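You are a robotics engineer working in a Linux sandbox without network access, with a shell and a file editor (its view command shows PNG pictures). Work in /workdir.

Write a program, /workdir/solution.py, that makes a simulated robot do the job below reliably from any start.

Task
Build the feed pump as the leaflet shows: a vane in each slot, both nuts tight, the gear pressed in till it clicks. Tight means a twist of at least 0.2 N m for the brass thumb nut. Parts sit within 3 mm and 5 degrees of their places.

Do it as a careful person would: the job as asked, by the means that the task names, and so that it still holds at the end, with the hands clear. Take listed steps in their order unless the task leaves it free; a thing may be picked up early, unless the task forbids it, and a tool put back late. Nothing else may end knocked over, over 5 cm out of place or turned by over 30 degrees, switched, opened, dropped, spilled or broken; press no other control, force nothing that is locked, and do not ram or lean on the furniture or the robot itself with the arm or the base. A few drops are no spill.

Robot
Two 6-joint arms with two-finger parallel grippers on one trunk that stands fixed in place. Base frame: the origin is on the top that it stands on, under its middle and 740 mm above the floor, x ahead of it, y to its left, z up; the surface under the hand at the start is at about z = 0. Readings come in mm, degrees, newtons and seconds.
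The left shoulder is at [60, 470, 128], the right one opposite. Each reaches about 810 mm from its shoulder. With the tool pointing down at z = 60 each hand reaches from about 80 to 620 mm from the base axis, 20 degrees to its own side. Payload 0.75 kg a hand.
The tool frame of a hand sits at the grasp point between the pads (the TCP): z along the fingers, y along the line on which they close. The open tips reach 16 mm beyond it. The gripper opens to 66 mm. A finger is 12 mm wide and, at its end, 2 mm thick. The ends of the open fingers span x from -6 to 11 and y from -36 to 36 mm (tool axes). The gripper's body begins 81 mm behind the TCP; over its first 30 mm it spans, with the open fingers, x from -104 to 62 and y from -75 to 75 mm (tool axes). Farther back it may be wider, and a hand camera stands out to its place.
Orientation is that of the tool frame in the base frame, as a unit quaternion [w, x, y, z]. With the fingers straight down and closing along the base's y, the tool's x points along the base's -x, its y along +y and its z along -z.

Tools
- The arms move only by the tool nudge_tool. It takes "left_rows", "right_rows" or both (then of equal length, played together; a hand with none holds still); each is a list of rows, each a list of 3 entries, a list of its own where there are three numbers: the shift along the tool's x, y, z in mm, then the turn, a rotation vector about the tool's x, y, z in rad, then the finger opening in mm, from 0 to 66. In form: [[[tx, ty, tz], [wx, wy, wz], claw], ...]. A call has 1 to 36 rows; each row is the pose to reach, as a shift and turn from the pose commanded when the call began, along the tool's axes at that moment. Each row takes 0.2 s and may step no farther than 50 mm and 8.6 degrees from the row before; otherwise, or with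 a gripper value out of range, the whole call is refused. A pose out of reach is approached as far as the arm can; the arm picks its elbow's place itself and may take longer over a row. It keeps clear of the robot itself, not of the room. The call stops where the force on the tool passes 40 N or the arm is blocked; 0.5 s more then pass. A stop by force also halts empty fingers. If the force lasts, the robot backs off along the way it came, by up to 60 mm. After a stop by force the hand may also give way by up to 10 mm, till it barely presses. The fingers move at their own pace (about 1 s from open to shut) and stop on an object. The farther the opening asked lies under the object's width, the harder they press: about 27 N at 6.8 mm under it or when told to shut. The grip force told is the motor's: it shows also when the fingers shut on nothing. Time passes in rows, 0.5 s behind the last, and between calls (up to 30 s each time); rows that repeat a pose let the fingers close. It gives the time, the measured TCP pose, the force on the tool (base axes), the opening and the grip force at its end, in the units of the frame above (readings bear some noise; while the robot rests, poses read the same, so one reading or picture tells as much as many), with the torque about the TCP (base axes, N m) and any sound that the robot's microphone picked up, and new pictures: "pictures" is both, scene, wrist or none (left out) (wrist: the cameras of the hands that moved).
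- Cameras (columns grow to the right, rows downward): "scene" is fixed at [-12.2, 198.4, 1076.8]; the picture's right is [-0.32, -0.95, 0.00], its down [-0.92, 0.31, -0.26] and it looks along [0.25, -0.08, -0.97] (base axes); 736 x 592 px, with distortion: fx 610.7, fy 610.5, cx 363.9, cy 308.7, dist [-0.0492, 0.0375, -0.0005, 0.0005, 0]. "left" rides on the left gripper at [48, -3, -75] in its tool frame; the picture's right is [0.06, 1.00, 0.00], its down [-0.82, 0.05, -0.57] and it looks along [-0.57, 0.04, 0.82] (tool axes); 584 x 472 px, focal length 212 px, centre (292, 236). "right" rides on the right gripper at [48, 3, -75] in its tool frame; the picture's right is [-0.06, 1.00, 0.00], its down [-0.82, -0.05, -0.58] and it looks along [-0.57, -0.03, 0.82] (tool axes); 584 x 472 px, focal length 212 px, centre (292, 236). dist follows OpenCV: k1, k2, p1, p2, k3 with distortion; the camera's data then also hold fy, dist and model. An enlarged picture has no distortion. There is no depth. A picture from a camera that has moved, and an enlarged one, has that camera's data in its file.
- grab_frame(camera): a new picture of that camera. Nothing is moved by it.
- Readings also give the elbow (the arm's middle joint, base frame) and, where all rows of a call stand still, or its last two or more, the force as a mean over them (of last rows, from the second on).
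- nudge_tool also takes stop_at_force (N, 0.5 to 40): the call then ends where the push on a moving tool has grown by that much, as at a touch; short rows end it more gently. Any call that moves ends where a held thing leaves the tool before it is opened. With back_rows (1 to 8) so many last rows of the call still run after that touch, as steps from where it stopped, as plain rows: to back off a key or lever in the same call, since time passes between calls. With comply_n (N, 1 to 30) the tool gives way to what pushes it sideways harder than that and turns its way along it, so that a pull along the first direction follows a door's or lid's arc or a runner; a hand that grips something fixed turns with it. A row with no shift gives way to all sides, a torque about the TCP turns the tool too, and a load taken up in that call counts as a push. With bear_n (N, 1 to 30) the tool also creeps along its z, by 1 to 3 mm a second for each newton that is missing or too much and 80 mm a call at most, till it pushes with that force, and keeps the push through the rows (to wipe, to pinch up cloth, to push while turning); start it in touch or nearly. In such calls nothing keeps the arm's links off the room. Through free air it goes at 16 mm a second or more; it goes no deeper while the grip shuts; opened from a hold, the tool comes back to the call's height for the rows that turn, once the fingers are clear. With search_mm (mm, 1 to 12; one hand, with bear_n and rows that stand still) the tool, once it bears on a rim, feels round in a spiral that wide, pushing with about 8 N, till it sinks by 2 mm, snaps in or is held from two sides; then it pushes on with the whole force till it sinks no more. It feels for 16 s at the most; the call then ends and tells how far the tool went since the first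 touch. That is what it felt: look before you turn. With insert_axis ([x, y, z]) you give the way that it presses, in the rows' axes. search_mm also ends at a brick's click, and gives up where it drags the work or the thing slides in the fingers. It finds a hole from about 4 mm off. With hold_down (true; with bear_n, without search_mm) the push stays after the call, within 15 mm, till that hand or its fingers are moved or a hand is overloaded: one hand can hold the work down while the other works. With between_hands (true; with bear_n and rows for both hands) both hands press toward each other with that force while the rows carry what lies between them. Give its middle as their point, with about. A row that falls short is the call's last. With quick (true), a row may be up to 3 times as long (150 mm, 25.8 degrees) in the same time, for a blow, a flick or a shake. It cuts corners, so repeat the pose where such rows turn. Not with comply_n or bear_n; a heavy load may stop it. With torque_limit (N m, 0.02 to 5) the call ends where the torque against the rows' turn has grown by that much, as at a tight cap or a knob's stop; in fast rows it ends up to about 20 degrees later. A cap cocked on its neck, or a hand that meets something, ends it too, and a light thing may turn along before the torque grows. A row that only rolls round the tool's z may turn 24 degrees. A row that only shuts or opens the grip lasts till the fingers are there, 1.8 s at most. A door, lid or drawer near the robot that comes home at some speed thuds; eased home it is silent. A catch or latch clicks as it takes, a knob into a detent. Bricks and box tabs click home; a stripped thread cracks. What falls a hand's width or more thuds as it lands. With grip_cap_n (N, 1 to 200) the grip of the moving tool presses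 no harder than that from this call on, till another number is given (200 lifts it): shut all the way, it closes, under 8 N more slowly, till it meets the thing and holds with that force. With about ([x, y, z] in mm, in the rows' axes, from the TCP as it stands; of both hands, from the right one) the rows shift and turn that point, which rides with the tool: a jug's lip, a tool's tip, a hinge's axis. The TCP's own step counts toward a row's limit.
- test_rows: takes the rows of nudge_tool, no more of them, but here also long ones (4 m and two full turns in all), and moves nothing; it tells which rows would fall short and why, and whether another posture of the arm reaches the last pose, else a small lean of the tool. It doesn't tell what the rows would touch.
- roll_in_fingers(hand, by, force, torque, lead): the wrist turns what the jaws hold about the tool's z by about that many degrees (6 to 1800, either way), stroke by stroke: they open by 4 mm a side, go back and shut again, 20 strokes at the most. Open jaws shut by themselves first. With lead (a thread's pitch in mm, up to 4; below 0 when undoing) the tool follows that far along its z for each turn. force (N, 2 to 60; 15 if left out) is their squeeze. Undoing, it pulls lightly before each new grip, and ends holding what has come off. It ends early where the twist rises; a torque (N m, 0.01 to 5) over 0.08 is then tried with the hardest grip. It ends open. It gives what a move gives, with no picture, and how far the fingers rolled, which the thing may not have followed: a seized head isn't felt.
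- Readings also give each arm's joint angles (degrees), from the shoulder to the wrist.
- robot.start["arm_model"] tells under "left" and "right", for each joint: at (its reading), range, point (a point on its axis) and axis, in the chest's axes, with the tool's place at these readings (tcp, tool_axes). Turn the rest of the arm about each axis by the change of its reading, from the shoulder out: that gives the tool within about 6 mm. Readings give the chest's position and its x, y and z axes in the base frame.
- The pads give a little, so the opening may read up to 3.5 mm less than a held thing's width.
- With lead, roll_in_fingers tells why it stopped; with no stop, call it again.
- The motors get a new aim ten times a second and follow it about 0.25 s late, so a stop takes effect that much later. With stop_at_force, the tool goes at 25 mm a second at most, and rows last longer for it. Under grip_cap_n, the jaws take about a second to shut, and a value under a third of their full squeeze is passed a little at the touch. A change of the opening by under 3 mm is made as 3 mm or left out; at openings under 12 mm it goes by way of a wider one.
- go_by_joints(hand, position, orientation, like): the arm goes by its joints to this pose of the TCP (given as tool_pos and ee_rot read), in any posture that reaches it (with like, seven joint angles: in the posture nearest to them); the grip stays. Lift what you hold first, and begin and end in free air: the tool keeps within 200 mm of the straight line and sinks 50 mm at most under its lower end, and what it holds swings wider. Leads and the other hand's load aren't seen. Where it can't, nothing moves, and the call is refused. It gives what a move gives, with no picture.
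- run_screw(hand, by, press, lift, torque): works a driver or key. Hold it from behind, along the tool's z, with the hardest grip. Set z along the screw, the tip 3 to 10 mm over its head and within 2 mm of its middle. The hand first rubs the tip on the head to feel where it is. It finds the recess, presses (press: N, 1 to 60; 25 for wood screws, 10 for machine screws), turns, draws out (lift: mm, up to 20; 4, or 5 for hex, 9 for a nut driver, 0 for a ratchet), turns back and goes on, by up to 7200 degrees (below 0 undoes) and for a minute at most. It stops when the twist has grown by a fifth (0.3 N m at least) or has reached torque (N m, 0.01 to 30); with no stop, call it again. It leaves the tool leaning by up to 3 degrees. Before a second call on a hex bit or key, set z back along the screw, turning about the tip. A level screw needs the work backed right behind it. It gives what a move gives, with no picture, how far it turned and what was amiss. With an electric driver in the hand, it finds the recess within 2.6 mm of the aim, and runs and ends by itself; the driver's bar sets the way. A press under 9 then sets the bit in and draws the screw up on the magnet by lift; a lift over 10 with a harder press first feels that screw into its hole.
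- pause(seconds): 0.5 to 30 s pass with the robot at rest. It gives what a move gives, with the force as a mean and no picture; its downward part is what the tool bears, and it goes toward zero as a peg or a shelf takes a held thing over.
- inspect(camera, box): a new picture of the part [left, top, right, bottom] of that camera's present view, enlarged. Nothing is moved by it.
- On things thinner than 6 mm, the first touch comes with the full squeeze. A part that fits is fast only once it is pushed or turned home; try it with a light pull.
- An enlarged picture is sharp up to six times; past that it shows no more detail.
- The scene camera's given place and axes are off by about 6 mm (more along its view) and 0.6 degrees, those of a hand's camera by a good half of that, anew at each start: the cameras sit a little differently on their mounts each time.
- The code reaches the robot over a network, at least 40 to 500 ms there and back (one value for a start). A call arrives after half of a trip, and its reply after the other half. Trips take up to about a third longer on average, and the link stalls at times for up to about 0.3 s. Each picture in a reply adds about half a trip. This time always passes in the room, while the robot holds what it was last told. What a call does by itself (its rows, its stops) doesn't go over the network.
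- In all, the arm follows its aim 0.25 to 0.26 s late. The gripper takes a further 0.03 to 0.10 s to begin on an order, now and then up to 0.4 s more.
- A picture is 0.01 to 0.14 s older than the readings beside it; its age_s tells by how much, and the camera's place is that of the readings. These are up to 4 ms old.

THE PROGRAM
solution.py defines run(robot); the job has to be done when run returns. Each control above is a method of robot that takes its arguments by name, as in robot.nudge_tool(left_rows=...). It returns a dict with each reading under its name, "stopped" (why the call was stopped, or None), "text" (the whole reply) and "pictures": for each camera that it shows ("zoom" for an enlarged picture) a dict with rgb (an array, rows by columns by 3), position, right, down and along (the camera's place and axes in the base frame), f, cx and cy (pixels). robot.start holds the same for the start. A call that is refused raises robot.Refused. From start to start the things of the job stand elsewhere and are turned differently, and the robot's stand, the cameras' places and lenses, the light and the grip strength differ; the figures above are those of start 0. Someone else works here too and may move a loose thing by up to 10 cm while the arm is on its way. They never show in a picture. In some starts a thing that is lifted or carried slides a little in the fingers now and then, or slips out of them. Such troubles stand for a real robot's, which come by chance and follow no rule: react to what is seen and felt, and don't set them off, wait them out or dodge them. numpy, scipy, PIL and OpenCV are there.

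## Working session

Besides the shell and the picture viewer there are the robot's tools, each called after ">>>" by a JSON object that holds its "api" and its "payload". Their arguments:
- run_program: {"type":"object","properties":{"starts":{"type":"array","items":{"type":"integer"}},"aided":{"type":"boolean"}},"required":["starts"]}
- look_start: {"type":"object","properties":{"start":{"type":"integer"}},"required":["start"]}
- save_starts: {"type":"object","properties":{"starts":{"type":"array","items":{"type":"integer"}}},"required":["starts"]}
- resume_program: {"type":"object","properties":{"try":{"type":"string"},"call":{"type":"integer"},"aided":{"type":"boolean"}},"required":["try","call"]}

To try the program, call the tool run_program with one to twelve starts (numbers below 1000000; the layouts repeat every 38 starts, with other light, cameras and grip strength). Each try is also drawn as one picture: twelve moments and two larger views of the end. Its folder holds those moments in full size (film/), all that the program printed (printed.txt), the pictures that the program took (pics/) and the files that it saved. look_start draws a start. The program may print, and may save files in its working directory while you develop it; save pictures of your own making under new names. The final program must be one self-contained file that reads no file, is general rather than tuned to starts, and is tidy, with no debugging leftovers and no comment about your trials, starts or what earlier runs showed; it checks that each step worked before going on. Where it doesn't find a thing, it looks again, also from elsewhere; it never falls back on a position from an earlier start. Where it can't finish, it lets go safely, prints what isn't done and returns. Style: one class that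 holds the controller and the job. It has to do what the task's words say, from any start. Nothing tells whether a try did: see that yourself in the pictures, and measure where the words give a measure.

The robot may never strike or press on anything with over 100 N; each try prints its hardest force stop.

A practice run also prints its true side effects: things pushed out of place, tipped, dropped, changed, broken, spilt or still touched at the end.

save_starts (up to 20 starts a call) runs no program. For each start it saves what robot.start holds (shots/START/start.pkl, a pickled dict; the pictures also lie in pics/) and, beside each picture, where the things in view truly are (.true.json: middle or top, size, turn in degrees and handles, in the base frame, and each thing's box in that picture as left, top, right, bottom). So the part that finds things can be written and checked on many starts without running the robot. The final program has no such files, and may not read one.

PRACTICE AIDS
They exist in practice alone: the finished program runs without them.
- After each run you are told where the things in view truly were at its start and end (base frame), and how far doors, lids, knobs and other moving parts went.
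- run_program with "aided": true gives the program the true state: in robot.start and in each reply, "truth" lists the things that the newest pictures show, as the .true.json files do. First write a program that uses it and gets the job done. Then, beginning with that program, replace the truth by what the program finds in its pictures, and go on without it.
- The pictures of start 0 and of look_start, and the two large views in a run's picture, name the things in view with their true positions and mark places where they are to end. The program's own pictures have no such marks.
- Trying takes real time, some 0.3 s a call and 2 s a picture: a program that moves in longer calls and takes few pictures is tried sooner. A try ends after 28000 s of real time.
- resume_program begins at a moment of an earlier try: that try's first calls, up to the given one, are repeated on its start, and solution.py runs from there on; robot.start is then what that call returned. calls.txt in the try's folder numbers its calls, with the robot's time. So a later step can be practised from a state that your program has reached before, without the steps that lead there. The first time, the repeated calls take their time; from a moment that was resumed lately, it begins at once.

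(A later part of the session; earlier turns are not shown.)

>>> {"api": "run_program", "payload": {"starts": [48,84,87,95,77,78]}}

```text
start 48: the program ran to its end; ended at 1359 s after 543 calls; force stops 0; side effects: none; picture: runs/032_start48/film.png
truly, at the start (base frame, mm): feed pump block middle [287.0, -30.0, 41.0], turned 106.0 degrees; bronze wear plate middle [402.0, 172.0, 15.0], turned -91.0 degrees; pump liner middle [295.0, 170.0, 10.0], turned -67.0 degrees; pump rotor middle [126.0, -33.0, 20.0], turned 148.0 degrees; pump vane middle [422.0, -230.0, 10.0], turned 6.0 degrees; pump vane middle [399.0, -57.0, 10.0], turned 156.0 degrees; pump vane middle [206.0, -134.0, 10.0], turned 146.0 degrees; pump vane middle [164.0, -270.0, 10.0], turned -82.0 degrees; pump cover middle [67.0, 182.0, 5.0], turned -26.0 degrees; brass thumb nut middle [203.0, 115.0, 8.0], turned -18.0 degrees; brass thumb nut middle [281.0, -415.0, 8.0], turned -19.0 degrees; drive gear middle [417.0, 52.0, 21.0], turned 69.0 degrees; shaft rack middle [370.0, -250.0, 13.0], turned -90.0 degrees; vane rack middle [290.0, -250.0, 6.0], turned -90.0 degrees; plate rest middle [402.0, 172.0, 6.0], turned -91.0 degrees; leaflet middle [603.0, -48.0, 133.0], turned -103.0 degrees
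truly, at the end (base frame, mm): feed pump block middle [286.0, -31.0, 41.0], turned 105.0 degrees; bronze wear plate middle [286.0, -31.0, 35.0], turned 105.0 degrees; pump liner middle [287.0, -31.0, 47.0], turned -75.0 degrees; pump vane middle [274.0, -38.0, 47.0], turned -166.0 degrees; pump vane middle [302.0, -30.0, 47.0], turned -165.0 degrees; pump cover middle [287.0, -31.0, 62.0], turned 105.0 degrees; brass thumb nut middle [296.0, -67.0, 74.0], turned -77.0 degrees; brass thumb nut middle [277.0, 5.0, 74.0], turned -27.0 degrees; drive gear middle [288.0, -34.0, 64.0], turned 54.0 degrees; vane rack middle [290.0, -250.0, 6.0], turned -90.0 degrees; shaft rack middle [370.0, -250.0, 13.0], turned -90.0 degrees; scrap tray middle [275.0, -665.0, 13.0], turned -90.0 degrees
Setback: the liner is not where it was
Setback: the vane slipped out
The pump is built.

start 84: the program ran to its end; ended at 1602 s after 577 calls; force stops 0; side effects: none; picture: runs/032_start84/film.png
truly, at the start (base frame, mm): feed pump block middle [317.0, -42.0, 41.0], turned -91.0 degrees; bronze wear plate middle [425.0, 56.0, 15.0], turned -89.0 degrees; pump liner middle [282.0, 161.0, 10.0], turned 118.0 degrees; pump rotor middle [176.0, 17.0, 20.0], turned 180.0 degrees; pump vane middle [244.0, -42.0, 10.0], turned 143.0 degrees; pump vane middle [141.0, -320.0, 10.0], turned 147.0 degrees; pump vane middle [191.0, -58.0, 10.0], turned -146.0 degrees; pump vane middle [220.0, -193.0, 10.0], turned 18.0 degrees; pump cover middle [122.0, 214.0, 5.0], turned -154.0 degrees; brass thumb nut middle [119.0, 74.0, 8.0], turned -148.0 degrees; brass thumb nut middle [383.0, -152.0, 8.0], turned -89.0 degrees; drive gear middle [320.0, -380.0, 21.0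], turned 23.0 degrees; shaft rack middle [370.0, -250.0, 13.0], turned -90.0 degrees; vane rack middle [290.0, -250.0, 6.0], turned -90.0 degrees; plate rest middle [425.0, 56.0, 6.0], turned -89.0 degrees; leaflet middle [614.0, -121.0, 133.0], turned -97.0 degrees
truly, at the end (base frame, mm): feed pump block middle [318.0, -42.0, 41.0], turned -91.0 degrees; bronze wear plate middle [318.0, -43.0, 35.0], turned -91.0 degrees; pump liner middle [318.0, -42.0, 47.0], turned -91.0 degrees; pump vane middle [334.0, -40.0, 47.0], turned 1.0 degrees; pump cover middle [318.0, -42.0, 62.0], turned -91.0 degrees; brass thumb nut middle [318.0, -5.0, 74.0], turned 156.0 degrees; brass thumb nut middle [317.0, -79.0, 74.0], turned -169.0 degrees; drive gear middle [318.0, -39.0, 64.0], turned 52.0 degrees; vane rack middle [290.0, -250.0, 6.0], turned -90.0 degrees; shaft rack middle [370.0, -250.0, 13.0], turned -90.0 degrees; scrap tray middle [275.0, -665.0, 13.0], turned -90.0 degrees
The pump is built.

start 87: the program ran to its end; ended at 1373 s after 639 calls; force stops 0; side effects: none; picture: runs/032_start87/film.png
truly, at the start (base frame, mm): feed pump block middle [319.0, 36.0, 41.0], turned -81.0 degrees; bronze wear plate middle [304.0, 255.0, 15.0], turned -109.0 degrees; pump liner middle [152.0, 22.0, 10.0], turned -68.0 degrees; pump rotor middle [467.0, -203.0, 20.0], turned 20.0 degrees; pump vane middle [167.0, -131.0, 10.0], turned 105.0 degrees; pump vane middle [437.0, -70.0, 10.0], turned 52.0 degrees; pump vane middle [392.0, -27.0, 10.0], turned 53.0 degrees; pump vane middle [226.0, -216.0, 10.0], turned 37.0 degrees; pump cover middle [117.0, 238.0, 5.0], turned 109.0 degrees; brass thumb nut middle [202.0, 141.0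, 8.0], turned 111.0 degrees; brass thumb nut middle [57.0, -86.0, 8.0], turned -130.0 degrees; drive gear middle [388.0, -327.0, 21.0], turned -177.0 degrees; shaft rack middle [370.0, -150.0, 13.0], turned -90.0 degrees; vane rack middle [290.0, -150.0, 6.0], turned -90.0 degrees; plate rest middle [304.0, 255.0, 6.0], turned -109.0 degrees; leaflet middle [594.0, 58.0, 133.0], turned -92.0 degrees
truly, at the end (base frame, mm): feed pump block middle [316.0, 40.0, 41.0], turned -79.0 degrees; bronze wear plate middle [316.0, 40.0, 35.0], turned -80.0 degrees; pump liner middle [316.0, 40.0, 47.0], turned -80.0 degrees; pump rotor middle [316.0, 43.0, 37.0], turned 12.0 degrees; pump vane middle [313.0, 57.0, 47.0], turned 101.0 degrees; pump vane middle [318.0, 29.0, 47.0], turned 101.0 degrees; pump cover middle [316.0, 40.0, 62.0], turned -79.0 degrees; brass thumb nut middle [309.0, 77.0, 74.0], turned 99.0 degrees; brass thumb nut middle [323.0, 4.0, 79.0], turned -178.0 degrees; drive gear middle [388.0, -327.0, 21.0], turned -177.0 degrees; vane rack middle [290.0, -150.0, 6.0], turned -90.0 degrees; shaft rack middle [370.0, -150.0, 13.0], turned -90.0 degrees; plate rest middle [304.0, 255.0, 6.0], turned -109.0 degrees; leaflet middle [594.0, 58.0, 133.0], turned -92.0 degrees; scrap tray middle [275.0, -565.0, 13.0], turned -90.0 degrees
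Setback: the nut does not go in
Setback: 66.1 is not a number from 0 to 66
Setback: 66.1 is not a number from 0 to 66
Setback: 66.1 is not a number from 0 to 66
Setback: 66.1 is not a number from 0 to 66
Setback: 66.1 is not a number from 0 to 66
Setback: 66.1 is not a number from 0 to 66
Setback: 66.1 is not a number from 0 to 66
Setback: 66.1 is not a number from 0 to 66
Setback: 66.1 is not a number from 0 to 66
Setback: 66.1 is not a number from 0 to 66
Setback: 66.1 is not a number from 0 to 66
Setback: 66.1 is not a number from 0 to 66
Giving up, as it went wrong too often. Not done: fasten the nut, fit a gear
Setback: 66.1 is not a number from 0 to 66
Setback: 66.1 is not a number from 0 to 66
Setback: 66.1 is not a number from 0 to 66
Setback: 66.1 is not a number from 0 to 66

start 95: the program ran to its end; ended at 1568 s after 555 calls; force stops 0; side effects: none; picture: runs/032_start95/film.png
truly, at the start (base frame, mm): feed pump block middle [332.0, 38.0, 41.0], turned 124.0 degrees; bronze wear plate middle [459.0, 225.0, 15.0], turned -105.0 degrees; pump liner middle [288.0, 291.0, 10.0], turned -117.0 degrees; pump rotor middle [148.0, -3.0, 20.0], turned -94.0 degrees; pump vane middle [179.0, -58.0, 10.0], turned -61.0 degrees; pump vane middle [442.0, 105.0, 10.0], turned -72.0 degrees; pump vane middle [472.0, -73.0, 10.0], turned -135.0 degrees; pump vane middle [431.0, 19.0, 10.0], turned 147.0 degrees; pump cover middle [121.0, 308.0, 5.0], turned 55.0 degrees; brass thumb nut middle [137.0, -291.0, 8.0], turned 170.0 degrees; brass thumb nut middle [261.0, -320.0, 8.0], turned 21.0 degrees; drive gear middle [448.0, -127.0, 21.0], turned 49.0 degrees; vane rack middle [290.0, -150.0, 6.0], turned -90.0 degrees; shaft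 rack middle [370.0, -150.0, 13.0], turned -90.0 degrees; leaflet middle [627.0, 36.0, 133.0], turned -94.0 degrees; plate rest middle [459.0, 225.0, 6.0], turned -105.0 degrees
truly, at the end (base frame, mm): feed pump block middle [331.0, 27.0, 41.0], turned 122.0 degrees; bronze wear plate middle [331.0, 27.0, 35.0], turned 122.0 degrees; pump liner middle [331.0, 27.0, 47.0], turned -58.0 degrees; pump vane middle [326.0, 37.0, 47.0], turned -62.0 degrees; pump vane middle [347.0, 33.0, 47.0], turned -147.0 degrees; pump vane middle [321.0, 17.0, 47.0], turned 31.0 degrees; pump cover middle [331.0, 27.0, 62.0], turned 122.0 degrees; brass thumb nut middle [312.0, 59.0, 74.0], turned 134.0 degrees; brass thumb nut middle [351.0, -4.0, 74.0], turned 11.0 degrees; drive gear middle [333.0, 25.0, 64.0], turned 112.0 degrees; scrap tray middle [275.0, -565.0, 13.0], turned -90.0 degrees; vane rack middle [290.0, -150.0, 6.0], turned -90.0 degrees; shaft rack middle [370.0, -150.0, 13.0], turned -90.0 degrees
The pump is built.

start 77: the program ran to its end; ended at 818 s after 585 calls; force stops 0; side effects: none; picture: runs/032_start77/film.png
truly, at the start (base frame, mm): feed pump block middle [300.0, 100.0, 41.0], turned -90.0 degrees; bronze wear plate middle [393.0, 257.0, 15.0], turned -91.0 degrees; pump liner middle [248.0, 299.0, 10.0], turned -87.0 degrees; pump rotor middle [437.0, 132.0, 20.0], turned 56.0 degrees; pump vane middle [434.0, -129.0, 10.0], turned -114.0 degrees; pump vane middle [163.0, -78.0, 10.0], turned -10.0 degrees; pump vane middle [215.0, 9.0, 10.0], turned 50.0 degrees; pump cover middle [139.0, 159.0, 5.0], turned 141.0 degrees; brass thumb nut middle [408.0, 3.0, 8.0], turned -41.0 degrees; brass thumb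 nut middle [233.0, -48.0, 8.0], turned -77.0 degrees; drive gear middle [381.0, 64.0, 21.0], turned -170.0 degrees; shaft rack middle [370.0, -100.0, 13.0], turned -90.0 degrees; vane rack middle [290.0, -100.0, 6.0], turned -90.0 degrees; plate rest middle [393.0, 257.0, 6.0], turned -91.0 degrees; leaflet middle [597.0, 129.0, 133.0], turned -86.0 degrees
truly, at the end (base frame, mm): feed pump block middle [300.0, 100.0, 41.0], turned -90.0 degrees; bronze wear plate middle [300.0, 100.0, 35.0], turned -90.0 degrees; pump liner middle [300.0, 101.0, 47.0], turned -90.0 degrees; pump rotor middle [300.0, 103.0, 37.0], turned 91.0 degrees; pump vane middle [315.0, 104.0, 47.0], turned 0.0 degrees; pump vane middle [300.0, 118.0, 47.0], turned -89.0 degrees; pump vane middle [301.0, 86.0, 47.0], turned 91.0 degrees; pump vane middle [48.0, 54.0, 10.0], turned -28.0 degrees; pump cover middle [139.0, 159.0, 5.0], turned 141.0 degrees; brass thumb nut middle [408.0, 3.0, 8.0], turned -41.0 degrees; brass thumb nut middle [233.0, -48.0, 8.0], turned -77.0 degrees; drive gear middle [381.0, 64.0, 21.0], turned -170.0 degrees; scrap tray middle [275.0, -515.0, 13.0], turned -90.0 degrees; sooty nozzle middle [275.0, -700.0, 121.0], turned -90.0 degrees; leaflet middle [569.0, -700.0, 133.0], turned -90.0 degrees
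Setback: the fingers cannot get round the vane
Setback: the fingers cannot get round the vane
Setback: the fingers cannot get round the vane
Setback: the fingers cannot get round the vane
Setback: the fingers cannot get round the vane
Setback: the fingers cannot get round the vane
Setback: the fingers cannot get round the vane
Setback: the fingers cannot get round the vane
Setback: the fingers cannot get round the vane
Setback: the fingers cannot get round the vane
Setback: the fingers cannot get round the vane
Setback: the fingers cannot get round the vane
Giving up, as it went wrong too often. Not done: fit a vane, fit a cover, fit a nut, fit a nut, fit a gear

start 78: the program ran to its end; ended at 953 s after 527 calls; force stops 0; side effects: none; picture: runs/032_start78/film.png
truly, at the start (base frame, mm): feed pump block middle [254.0, 116.0, 41.0], turned -92.0 degrees; bronze wear plate middle [351.0, 233.0, 15.0], turned -86.0 degrees; pump liner middle [282.0, -58.0, 10.0], turned -81.0 degrees; pump rotor middle [192.0, -15.0, 20.0], turned -53.0 degrees; pump vane middle [75.0, -221.0, 10.0], turned -29.0 degrees; pump vane middle [138.0, -181.0, 10.0], turned -154.0 degrees; pump vane middle [127.0, -90.0, 10.0], turned -173.0 degrees; pump vane middle [279.0, -221.0, 3.0], turned 77.0 degrees; pump cover middle [125.0, 189.0, 5.0], turned -83.0 degrees; brass thumb nut middle [196.0, -98.0, 8.0], turned 173.0 degrees; brass thumb nut middle [384.0, -167.0, 8.0], turned -16.0 degrees; drive gear middle [256.0, -369.0, 21.0], turned 164.0 degrees; shaft rack middle [320.0, -200.0, 13.0], turned -90.0 degrees; vane rack middle [254.0, -204.0, 6.0], turned -93.0 degrees; plate rest middle [351.0, 233.0, 6.0], turned -86.0 degrees; leaflet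 middle [544.0, 76.0, 133.0], turned -98.0 degrees
truly, at the end (base frame, mm): feed pump block middle [254.0, 116.0, 41.0], turned -92.0 degrees; bronze wear plate middle [254.0, 116.0, 35.0], turned -92.0 degrees; pump liner middle [255.0, 115.0, 47.0], turned -92.0 degrees; pump rotor middle [254.0, 119.0, 37.0], turned -2.0 degrees; pump vane middle [253.0, 102.0, 47.0], turned 89.0 degrees; pump vane middle [255.0, 133.0, 47.0], turned -92.0 degrees; pump vane middle [269.0, 119.0, 47.0], turned -1.0 degrees; pump vane middle [279.0, -221.0, 3.0], turned 77.0 degrees; pump cover middle [125.0, 189.0, 5.0], turned -83.0 degrees; brass thumb nut middle [196.0, -98.0, 8.0], turned 173.0 degrees; brass thumb nut middle [384.0, -167.0, 8.0], turned -16.0 degrees; drive gear middle [256.0, -369.0, 21.0], turned 164.0 degrees; scrap tray middle [225.0, -615.0, 13.0], turned -90.0 degrees; vane rack middle [254.0, -204.0, 6.0], turned -93.0 degrees; shaft rack middle [330.0, -182.0, 13.0], turned -89.0 degrees
Setback: the fingers cannot get round the vane
Setback: the fingers cannot get round the vane
Setback: the fingers cannot get round the vane
Setback: the fingers cannot get round the vane
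Setback: the fingers cannot get round the vane
Setback: the fingers cannot get round the vane
Setback: the fingers cannot get round the vane
Setback: the fingers cannot get round the vane
Setback: the fingers cannot get round the vane
Setback: the fingers cannot get round the vane
Setback: the fingers cannot get round the vane
Setback: the fingers cannot get round the vane
Giving up, as it went wrong too often. Not done: fit a vane, fit a cover, fit a nut, fit a nut, fit a gear
```

```bash
cd /workdir; for d in runs/032*; do echo == $d; grep -E "RESULT|TROUBLE|STOP|HEARD|END|Error" $d/log.txt | cut -c1-170; done
```

```text
== runs/032_start48
[46 t71 r48] RESULT layout 10 err 2.8 4.7 
[90 t168 r102] TROUBLE RuntimeError('the liner is not where it was')
   STOP 243 nudge_tool stopped in row 7 (right hand): the held thing left the tool; the commanded pose is now the measured one
[243 t438 r259] TROUBLE RuntimeError('the vane slipped out')
   STOP 399 roll_in_fingers the twist at the wrist rose to the torque asked for
   STOP 489 roll_in_fingers the twist at the wrist rose to the torque asked for
   HEARD 537 nudge_tool heard: snap
[543 t1359 r1027] END
== runs/032_start77
[56 t68 r54] RESULT layout 1 err 7.5 9.7 
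[294 t451 r283] TROUBLE RuntimeError('the fingers cannot get round the vane')
[320 t482 r300] TROUBLE RuntimeError('the fingers cannot get round the vane')
[347 t515 r317] TROUBLE RuntimeError('the fingers cannot get round the vane')
[373 t548 r335] TROUBLE RuntimeError('the fingers cannot get round the vane')
[398 t581 r352] TROUBLE RuntimeError('the fingers cannot get round the vane')
[424 t614 r369] TROUBLE RuntimeError('the fingers cannot get round the vane')
[449 t646 r385] TROUBLE RuntimeError('the fingers cannot get round the vane')
[474 t677 r401] TROUBLE RuntimeError('the fingers cannot get round the vane')
[500 t709 r419] TROUBLE RuntimeError('the fingers cannot get round the vane')
[527 t739 r438] TROUBLE RuntimeError('the fingers cannot get round the vane')
[554 t772 r457] TROUBLE RuntimeError('the fingers cannot get round the vane')
[580 t804 r476] TROUBLE RuntimeError('the fingers cannot get round the vane')
[585 t818 r481] END
== runs/032_start78
[48 t70 r51] RESULT layout 2 err 5.0 9.1 
[320 t575 r334] TROUBLE RuntimeError('the fingers cannot get round the vane')
[341 t612 r354] TROUBLE RuntimeError('the fingers cannot get round the vane')
[362 t648 r373] TROUBLE RuntimeError('the fingers cannot get round the vane')
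[382 t683 r392] TROUBLE RuntimeError('the fingers cannot get round the vane')
[401 t717 r410] TROUBLE RuntimeError('the fingers cannot get round the vane')
[420 t751 r429] TROUBLE RuntimeError('the fingers cannot get round the vane')
[437 t783 r451] TROUBLE RuntimeError('the fingers cannot get round the vane')
[455 t816 r470] TROUBLE RuntimeError('the fingers cannot get round the vane')
[472 t848 r489] TROUBLE RuntimeError('the fingers cannot get round the vane')
[489 t880 r508] TROUBLE RuntimeError('the fingers cannot get round the vane')
[506 t912 r524] TROUBLE RuntimeError('the fingers cannot get round the vane')
[523 t944 r541] TROUBLE RuntimeError('the fingers cannot get round the vane')
[527 t953 r544] END
== runs/032_start84
[43 t69 r47] RESULT layout 8 err 2.5 4.0 
   STOP 431 roll_in_fingers the twist at the wrist rose to the torque asked for
   STOP 471 roll_in_fingers the grip shut on nothing
   STOP 489 roll_in_fingers the grip shut on nothing
   STOP 507 roll_in_fingers the grip shut on nothing
   STOP 524 roll_in_fingers the twist at the wrist rose to the torque asked for
   HEARD 572 nudge_tool heard: snap
[577 t1602 r1226] END
== runs/032_start87
[47 t77 r53] RESULT layout 11 err 2.7 5.4 
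[463 t826 r554] TROUBLE RuntimeError('the nut does not go in')
   STOP 545 roll_in_fingers the grip shut on nothing
   STOP 563 roll_in_fingers the twist at the wrist rose to the torque asked for
[609 t1351 r1053] TROUBLE Refused('66.1 is not a number from 0 to 66')
[611 t1352 r1053] TROUBLE Refused('66.1 is not a number from 0 to 66')
[613 t1354 r1054] TROUBLE Refused('66.1 is not a number from 0 to 66')
[615 t1355 r1054] TROUBLE Refused('66.1 is not a number from 0 to 66')
[617 t1357 r1055] TROUBLE Refused('66.1 is not a number from 0 to 66')
[619 t1358 r1055] TROUBLE Refused('66.1 is not a number from 0 to 66')
[621 t1360 r1056] TROUBLE Refused('66.1 is not a number from 0 to 66')
[623 t1361 r1056] TROUBLE Refused('66.1 is not a number from 0 to 66')
[625 t1362 r1057] TROUBLE Refused('66.1 is not a number from 0 to 66')
[627 t1364 r1057] TROUBLE Refused('66.1 is not a number from 0 to 66')
[629 t1365 r1058] TROUBLE Refused('66.1 is not a number from 0 to 66')
[631 t1367 r1058] TROUBLE Refused('66.1 is not a number from 0 to 66')
[633 t1368 r1059] TROUBLE Refused('66.1 is not a number from 0 to 66')
[635 t1370 r1060] TROUBLE Refused('66.1 is not a number from 0 to 66')
[637 t1371 r1060] TROUBLE Refused('66.1 is not a number from 0 to 66')
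[639 t1373 r1061] TROUBLE Refused('66.1 is not a number from 0 to 66')
[639 t1373 r1061] END
== runs/032_start95
[51 t70 r53] RESULT layout 19 err 5.0 6.1 
   STOP 394 roll_in_fingers it turns too hard, or the strokes slip, at about 0.21 N m
   STOP 406 roll_in_fingers the twist at the wrist rose to the torque asked for
   STOP 490 roll_in_fingers the twist at the wrist rose to the torque asked for
   HEARD 550 nudge_tool heard: snap
[555 t1568 r1227] END
```

```bash
cd /workdir; sed -n '/STEP fit_part nut/,/TROUBLE Refused/p' runs/032_start87/log.txt | cut -c1-165 | grep -v CHECKPOINT | awk 'NR<42 || NR>75' | grep -v -E "finds|ident|enter"
```

```text
[361 t660 r409] STEP fit_part nut
[361 t660 r411] PLAN nut left cost 0.0 pick 0.0 lean 0 open 42 from [199. 145.   0.] direct 1.8s
[363 t671 r415] sight l nut True #128 score 0.85 seen 1.00 inn [-0.04  0.24  2.98  0.6   0.21  0.  ] at [199.6 144.5   0.   -1.9]
[365 t674 r417] sight l nut True #129 score 0.84 seen 1.00 inn [-0.46  0.75  1.96  0.3  -0.07 -0.  ] at [199.4 144.6   0.1  -5.6]
[366 t677 r418] settle True 1 [-0.37  1.23 -1.06] -> [ 0.29 -0.82  0.12 -0.12 -0.27 -0.17]
[369 t683 r420]    lower True 3 18.9 -> [-0.1 -0.3 -2.5] [0.3, 0.1, -0.5] 
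[371 t686 r421] settle True 2 [-0.11 -0.31 -2.48] -> [-0.19  0.3  -0.46 -0.11  0.18  0.12]
[372 t687 r422] closed 24.8
[375 t693 r426] sight l block True #130 score 0.78 seen 0.47 inn [-0.01  0.59 -1.53  0.43  0.21 -0.04] at [317.2  37.1  -0.1 -81.1]
[377 t696 r428] held nut True #131 score 0.77/0.78 seen 0.88 change [ 0.19  0.05  0.38 -0.18  0.41 -0.  ] w 24.7
[378 t696 r429] sight l block True #132 score 0.86 seen 0.27 inn [ 0.01  0.15 -0.2   0.42  0.3   0.01] at [317.3  37.1  -0.1 -81.1]
[380 t699 r431] sight l block True #133 score 0.85 seen 0.26 inn [ 0.06  0.39 -0.35  0.59 -0.02  0.  ] at [317.3  37.1  -0.1 -81.1]
[386 t710 r438] settle True 6 [-0.74 -0.55 -2.26] -> [-0.1   0.22  0.12  0.1   0.14 -0.08]
[388 t714 r446]    lower False 2 9.9 -> [-0.5  0.6 -5.2] [-2.6, 2.6, 2.1] swing
[391 t718 r453] held nut True #134 score 0.77/0.80 seen 0.87 change [ 0.43  0.02  0.32 -0.07  4.3  -0.09] w 24.7
[392 t718 r454] sight l block True #135 score 0.81 seen 0.26 inn [-0.68  0.87 -1.8   2.18  0.39  0.04] at [317.3  36.5  -0.1 -81. ]
[394 t721 r456] sight l block True #136 score 0.82 seen 0.28 inn [-0.09  1.27 -1.37  2.21  0.05  0.03] at [317.3  36.2  -0.1 -80.9]
[400 t731 r463] settle False 6 [-0.86  0.62 -0.73] -> [-0.88  0.26 -0.51  0.13  0.09 -0.17]
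[402 t735 r469]    lower False 2 10.5 -> [-0.5 -0.2 -7.1] [-2.3, 2.6, -0.7] swing
[405 t739 r472] held nut True #137 score 0.75/0.80 seen 0.86 change [-0.09 -0.02  0.1   0.09 -0.11 -0.  ] w 24.7
[406 t739 r473] sight l block True #138 score 0.81 seen 0.36 inn [-1.12  1.43 -0.65  1.74  2.22 -0.19] at [318.1  36.   -0.1 -81.2]
[408 t742 r475] sight l block True #139 score 0.82 seen 0.36 inn [-1.79  0.14  2.15 -0.78  2.63  0.15] at [318.6  36.1  -0.  -81.3]
[414 t752 r481] settle False 6 [-0.85  1.21 -2.81] -> [0.04 0.55 0.26 0.05 0.32 0.17]
[416 t756 r487]    lower False 2 9.7 -> [ 0.  -0.1 -5.3] [-2.0, 3.7, 1.4] swing
[419 t760 r493] held nut True #140 score 0.75/0.80 seen 0.88 change [-0.01 -0.    0.06  0.05  0.23 -0.01] w 24.7
[420 t760 r494] sight l block True #141 score 0.81 seen 0.37 inn [-0.85  1.1  -4.94  1.83  2.24  0.13] at [319.6  36.1  -0.1 -81.1]
[422 t763 r496] sight l block True #142 score 0.75 seen 0.32 inn [ 0.08 -0.37 -3.14 -0.17 -1.22 -0.04] at [318.8  36.3  -0.1 -81. ]
[427 t772 r502] settle True 5 [-0.82  0.15 -4.6 ] -> [-0.32  0.04 -0.05  0.54 -0.23  0.06]
[429 t776 r509]    lower False 2 10.0 -> [-2.2  0.2 -7.2] [-0.9, -0.8, 7.9] swing
[432 t780 r514] held nut True #143 score 0.68/0.80 seen 0.88 change [ 1.34 -0.03 -1.31 -0.08  2.78 -0.13] w 24.7
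[433 t780 r515] sight l block True #144 score 0.81 seen 0.30 inn [ 0.01  0.66 -4.22  1.96  0.6  -0.23] at [319.1  35.7  -0.1 -81. ]
[435 t783 r516] sight l block True #145 score 0.71 seen 0.30 inn [ 0.89 -0.26 -1.54 -0.86 -1.31  0.06] at [319.   36.   -0.1 -81. ]
[439 t790 r520] settle True 4 [-1.18  0.34 -2.02] -> [ 0.19 -0.15 -0.71  0.01 -0.16  0.16]
[440 t792 r523]    lower False 1 10.7 -> [-0.1  0.3 -9.4] [-0.6, 1.2, 0.9] swing
[443 t796 r527] held nut True #146 score 0.81 seen 0.86 change [-0.04 -0.03  0.04  0.1  -0.01 -0.01] w 24.7
[444 t796 r528] sight l block True #147 score 0.77 seen 0.33 inn [-0.15  0.96 -3.44  1.78  0.48 -0.2 ] at [319.1  35.5  -0.1 -81. ]
[446 t799 r530] sight l block True #148 score 0.79 seen 0.29 inn [-0.02  1.27 -3.03  1.85  0.32 -0.14] at [319.1  35.3  -0.1 -81. ]
[450 t806 r534] settle True 4 [-0.49  0.02 -4.57] -> [ 0.27 -0.05 -0.94  0.13 -0.14 -0.16]
[451 t808 r536]    lower False 1 11.0 -> [-0.2  0.4 -9.8] [-1.5, 1.0, 1.7] swing
[454 t812 r540] held nut True #149 score 0.81 seen 0.86 change [ 0.01  0.03 -0.01 -0.08  0.06  0.01] w 24.7
[455 t812 r541] sight l block True #150 score 0.79 seen 0.33 inn [-0.21  1.13 -3.01  1.51  0.4  -0.13] at [319.2  35.2  -0.1 -81. ]
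[509 t904 r611] sight l block True #167 score 0.85 seen 0.26 inn [-0.25  0.6  -1.11  0.56 -0.3  -0.12] at [317.9  36.4  -0.2 -81. ]
[511 t907 r613] sight l block True #168 score 0.84 seen 0.26 inn [ 0.13 -0.16 -0.55  0.34 -0.15  0.03] at [317.9  36.2  -0.2 -81. ]
[512 t909 r614] settle True 1 [-0.6   0.37 -0.98] -> [-0.16  0.03  0.14  0.03 -0.19  0.15]
[514 t912 r619]    lower True 2 9.9 -> [ 0.2 -1.1 -1.2] [1.4, -1.1, -0.4] swing
[515 t914 r622]    lower True 1 2.9 -> [ 0.2 -0.8 -2.1] [-0.5, 0.2, 1.7] 
[520 t920 r629] sight l block True #169 score 0.70 seen 0.44 inn [-0.33  0.31 -0.01  1.64  0.77  0.08] at [318.   35.8  -0.2 -81. ]
[521 t920 r629] sight l nut True #170 score 0.77 seen 1.00 inn [-0.92  1.59  2.43 -0.43 -0.24  0.  ] at [-37.9  -0.2  74.4  60. ]
[521 t920 r629] seated nut True
[521 t920 r629] STEP tighten
[523 t926 r632] sight l block True #171 score 0.67 seen 0.50 inn [-0.25  0.74  1.11 -0.06  0.02 -0.11] at [317.8  36.2  -0.2 -81. ]
[524 t926 r632] sight l nut True #172 score 0.84 seen 1.00 inn [ 0.29  0.31  2.35  0.22 -0.11 -0.  ] at [-37.8  -0.1  74.4  60. ]
[525 t929 r633] settle True 0 [-0.42  0.45 -1.87] -> [-0.42  0.45 -1.87  0.26  0.04  0.13]
[527 t933 r635]    lower True 2 17.9 -> [ 0.4 -0.8  1.1] [0.8, -1.3, 0.5] 
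[528 t935 r636] settle True 1 [ 0.37 -0.76  1.07] -> [-0.37  0.04  0.98  0.31  0.25 -0.16]
[534 t1065 r815] sight l block True #173 score 0.64 seen 0.48 inn [ 0.08  0.16 -0.02 -0.26 -0.08 -0.02] at [317.8  36.7  -0.2 -81. ]
[535 t1065 r816] sight l nut True #174 score 0.84 seen 1.00 inn [ 0.11 -0.06  2.64 -0.23 -0.34 -0.  ] at [-37.7  -0.1  69.3  -0. ]
[535 t1065 r816] seated nut True
[536 t1068 r817] STEP tighten
[538 t1070 r818] sight l block True #175 score 0.64 seen 0.46 inn [-0.54 -0.32  0.17 -0.38  0.28 -0.24] at [317.8  36.7  -0.2 -81.1]
[539 t1070 r819] sight l nut True #176 score 0.86 seen 1.00 inn [-0.01 -0.02  0.35  0.1  -0.32  0.  ] at [-37.7  -0.1  69.4  -0. ]
[541 t1075 r820] settle True 1 [-1.06  0.22 -1.64] -> [-0.11  0.32 -0.12  0.    0.12 -0.12]
[543 t1079 r822]    lower True 2 16.1 -> [-0.3 -0.4  1.1] [-1.1, 0.7, -0.1] 
[544 t1081 r822] settle True 1 [-0.26 -0.38  1.12] -> [-0.28  0.04  0.91  0.05  0.06  0.23]
   STOP 545 roll_in_fingers the grip shut on nothing
[549 t1138 r895] sight l block True #177 score 0.71 seen 0.48 inn [-2.76  3.25 -0.67 -0.17 -0.43  1.95] at [315.   39.7  -0.2 -79.2]
[550 t1138 r896] sight l nut True #178 score 0.80 seen 1.00 inn [ 0.8  -0.79 -0.59 -0.24  0.27  0.  ] at [-37.2   0.2  68.4   0. ]
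[550 t1138 r896] seated nut True
[550 t1138 r896] STEP tighten
[552 t1146 r899] sight l block True #179 score 0.66 seen 0.57 inn [ 0.39  0.25  0.79 -0.16 -0.22 -0.04] at [315.2  39.9  -0.2 -79.4]
[553 t1146 r900] sight l nut True #180 score 0.85 seen 1.00 inn [-0.27  0.52 -0.14 -0.12 -0.27 -0.  ] at [-37.4   0.   67.9  -0. ]
[554 t1149 r900] settle True 0 [ 0.8   0.27 -1.04] -> [ 0.8   0.27 -1.04  0.07  0.16 -0.01]
[556 t1154 r902]    lower True 2 17.0 -> [ 1.  -1.2 -0.6] [0.2, -0.7, 0.8] 
[562 t1163 r905] settle False 6 [ 0.96 -1.21 -0.58] -> [ 0.07 -0.72  0.43  0.29 -0.02 -0.08]
   STOP 563 roll_in_fingers the twist at the wrist rose to the torque asked for
[567 t1198 r945] sight l block True #181 score 0.62 seen 0.58 inn [-0.29 -0.38 -0.88  0.1   0.14  0.08] at [315.   39.4  -0.2 -79.3]
[568 t1198 r946] sight l nut True #182 score 0.84 seen 1.00 inn [-0.4   1.5   2.06 -0.35 -0.68 -0.  ] at [-38.2  -0.1  67.1   0.2]
[568 t1198 r946] seated nut True
[568 t1198 r946] STEP fit_part nut
[568 t1198 r946] PLAN nut right cost 4.4 pick 2.1 lean -20 open 42 from [ 53. -85.   0.] direct 0.6s
[572 t1213 r952] sight r nut True #183 score 0.86 seen 1.00 inn [ 1.23 -0.8   1.98 -0.13  0.06 -0.  ] at [ 54.6 -85.5   0.    6.1]
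[574 t1216 r953] sight r nut True #184 score 0.84 seen 1.00 inn [ 0.35  0.16 -0.27  0.25  0.87  0.  ] at [ 55.  -85.5   0.    5.6]
[576 t1220 r955] settle True 2 [-0.64  0.84 -1.06] -> [-0.84  0.2   1.1   0.12  0.28 -0.09]
[578 t1224 r956]    lower True 2 18.7 -> [ 0.   0.3 -0.3] [0.3, 0.5, -0.9] 
[578 t1224 r956] settle True 0 [ 0.04  0.28 -0.34] -> [ 0.04  0.28 -0.34 -0.07  0.03  0.04]
[579 t1225 r957] closed 24.5
[582 t1232 r962] sight r block True #185 score 0.91 seen 0.34 inn [-0.33  1.12 -0.41 -0.27 -0.11 -0.06] at [315.2  40.1  -0.2 -79.2]
[584 t1235 r964] held nut True #186 score 0.75/0.75 seen 0.85 change [ 0.4   0.09  0.81 -0.1   0.4  -0.04] w 24.5
[585 t1235 r965] sight r block True #187 score 0.89 seen 0.24 inn [-0.16 -0.19 -0.23 -0.32  0.13  0.04] at [315.3  40.1  -0.2 -79.2]
[587 t1238 r967] sight r block True #188 score 0.71 seen 0.21 inn [-0.19  0.54  1.19  0.76  0.45  0.24] at [315.3  40.1  -0.2 -79.2]
[588 t1240 r968] settle True 1 [-0.91  0.57  0.38] -> [-0.    0.06  0.6   0.31 -0.17 -0.01]
[590 t1244 r973]    lower True 2 9.4 -> [ 0.2  0.2 -0.8] [0.8, 3.5, 2.0] swing
[591 t1246 r975]    lower True 1 2.5 -> [ 0.2  0.2 -2. ] [-3.1, -2.7, -2.2] 
[596 t1252 r980] sight r block True #189 score 0.88 seen 0.31 inn [ 0.21 -0.12 -0.28 -0.24 -0.13 -0.07] at [315.3  40.2  -0.2 -79.2]
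[597 t1252 r981] sight r nut True #190 score 0.83 seen 1.00 inn [-0.17 -0.14  2.39  0.31  0.14  0.  ] at [37.2 -0.1 74.4 60. ]
[597 t1252 r981] seated nut True
[597 t1252 r981] STEP tighten
[601 t1268 r988] sight l block True #191 score 0.80 seen 0.36 inn [ 0.08  0.16 -0.01 -0.69 -0.73 -0.08] at [315.1  40.5  -0.2 -79.3]
[602 t1268 r988] sight l nut True #192 score 0.82 seen 1.00 inn [ 0.99 -0.06  2.06 -0.1  -0.12  0.  ] at [37.2  0.  74.4 60. ]
[604 t1273 r990] settle True 1 [-0.17 -0.77  3.75] -> [ 0.31 -0.09 -2.21  0.48  0.1   0.01]
[606 t1277 r991]    lower True 2 18.2 -> [-0.2  0.3  0.5] [1.9, -3.8, 0.7] 
[606 t1277 r991] settle True 0 [-0.19  0.32  0.48] -> [-0.19  0.32  0.48 -0.06 -0.09  0.01]
[609 t1351 r1053] TROUBLE Refused('66.1 is not a number from 0 to 66')
```

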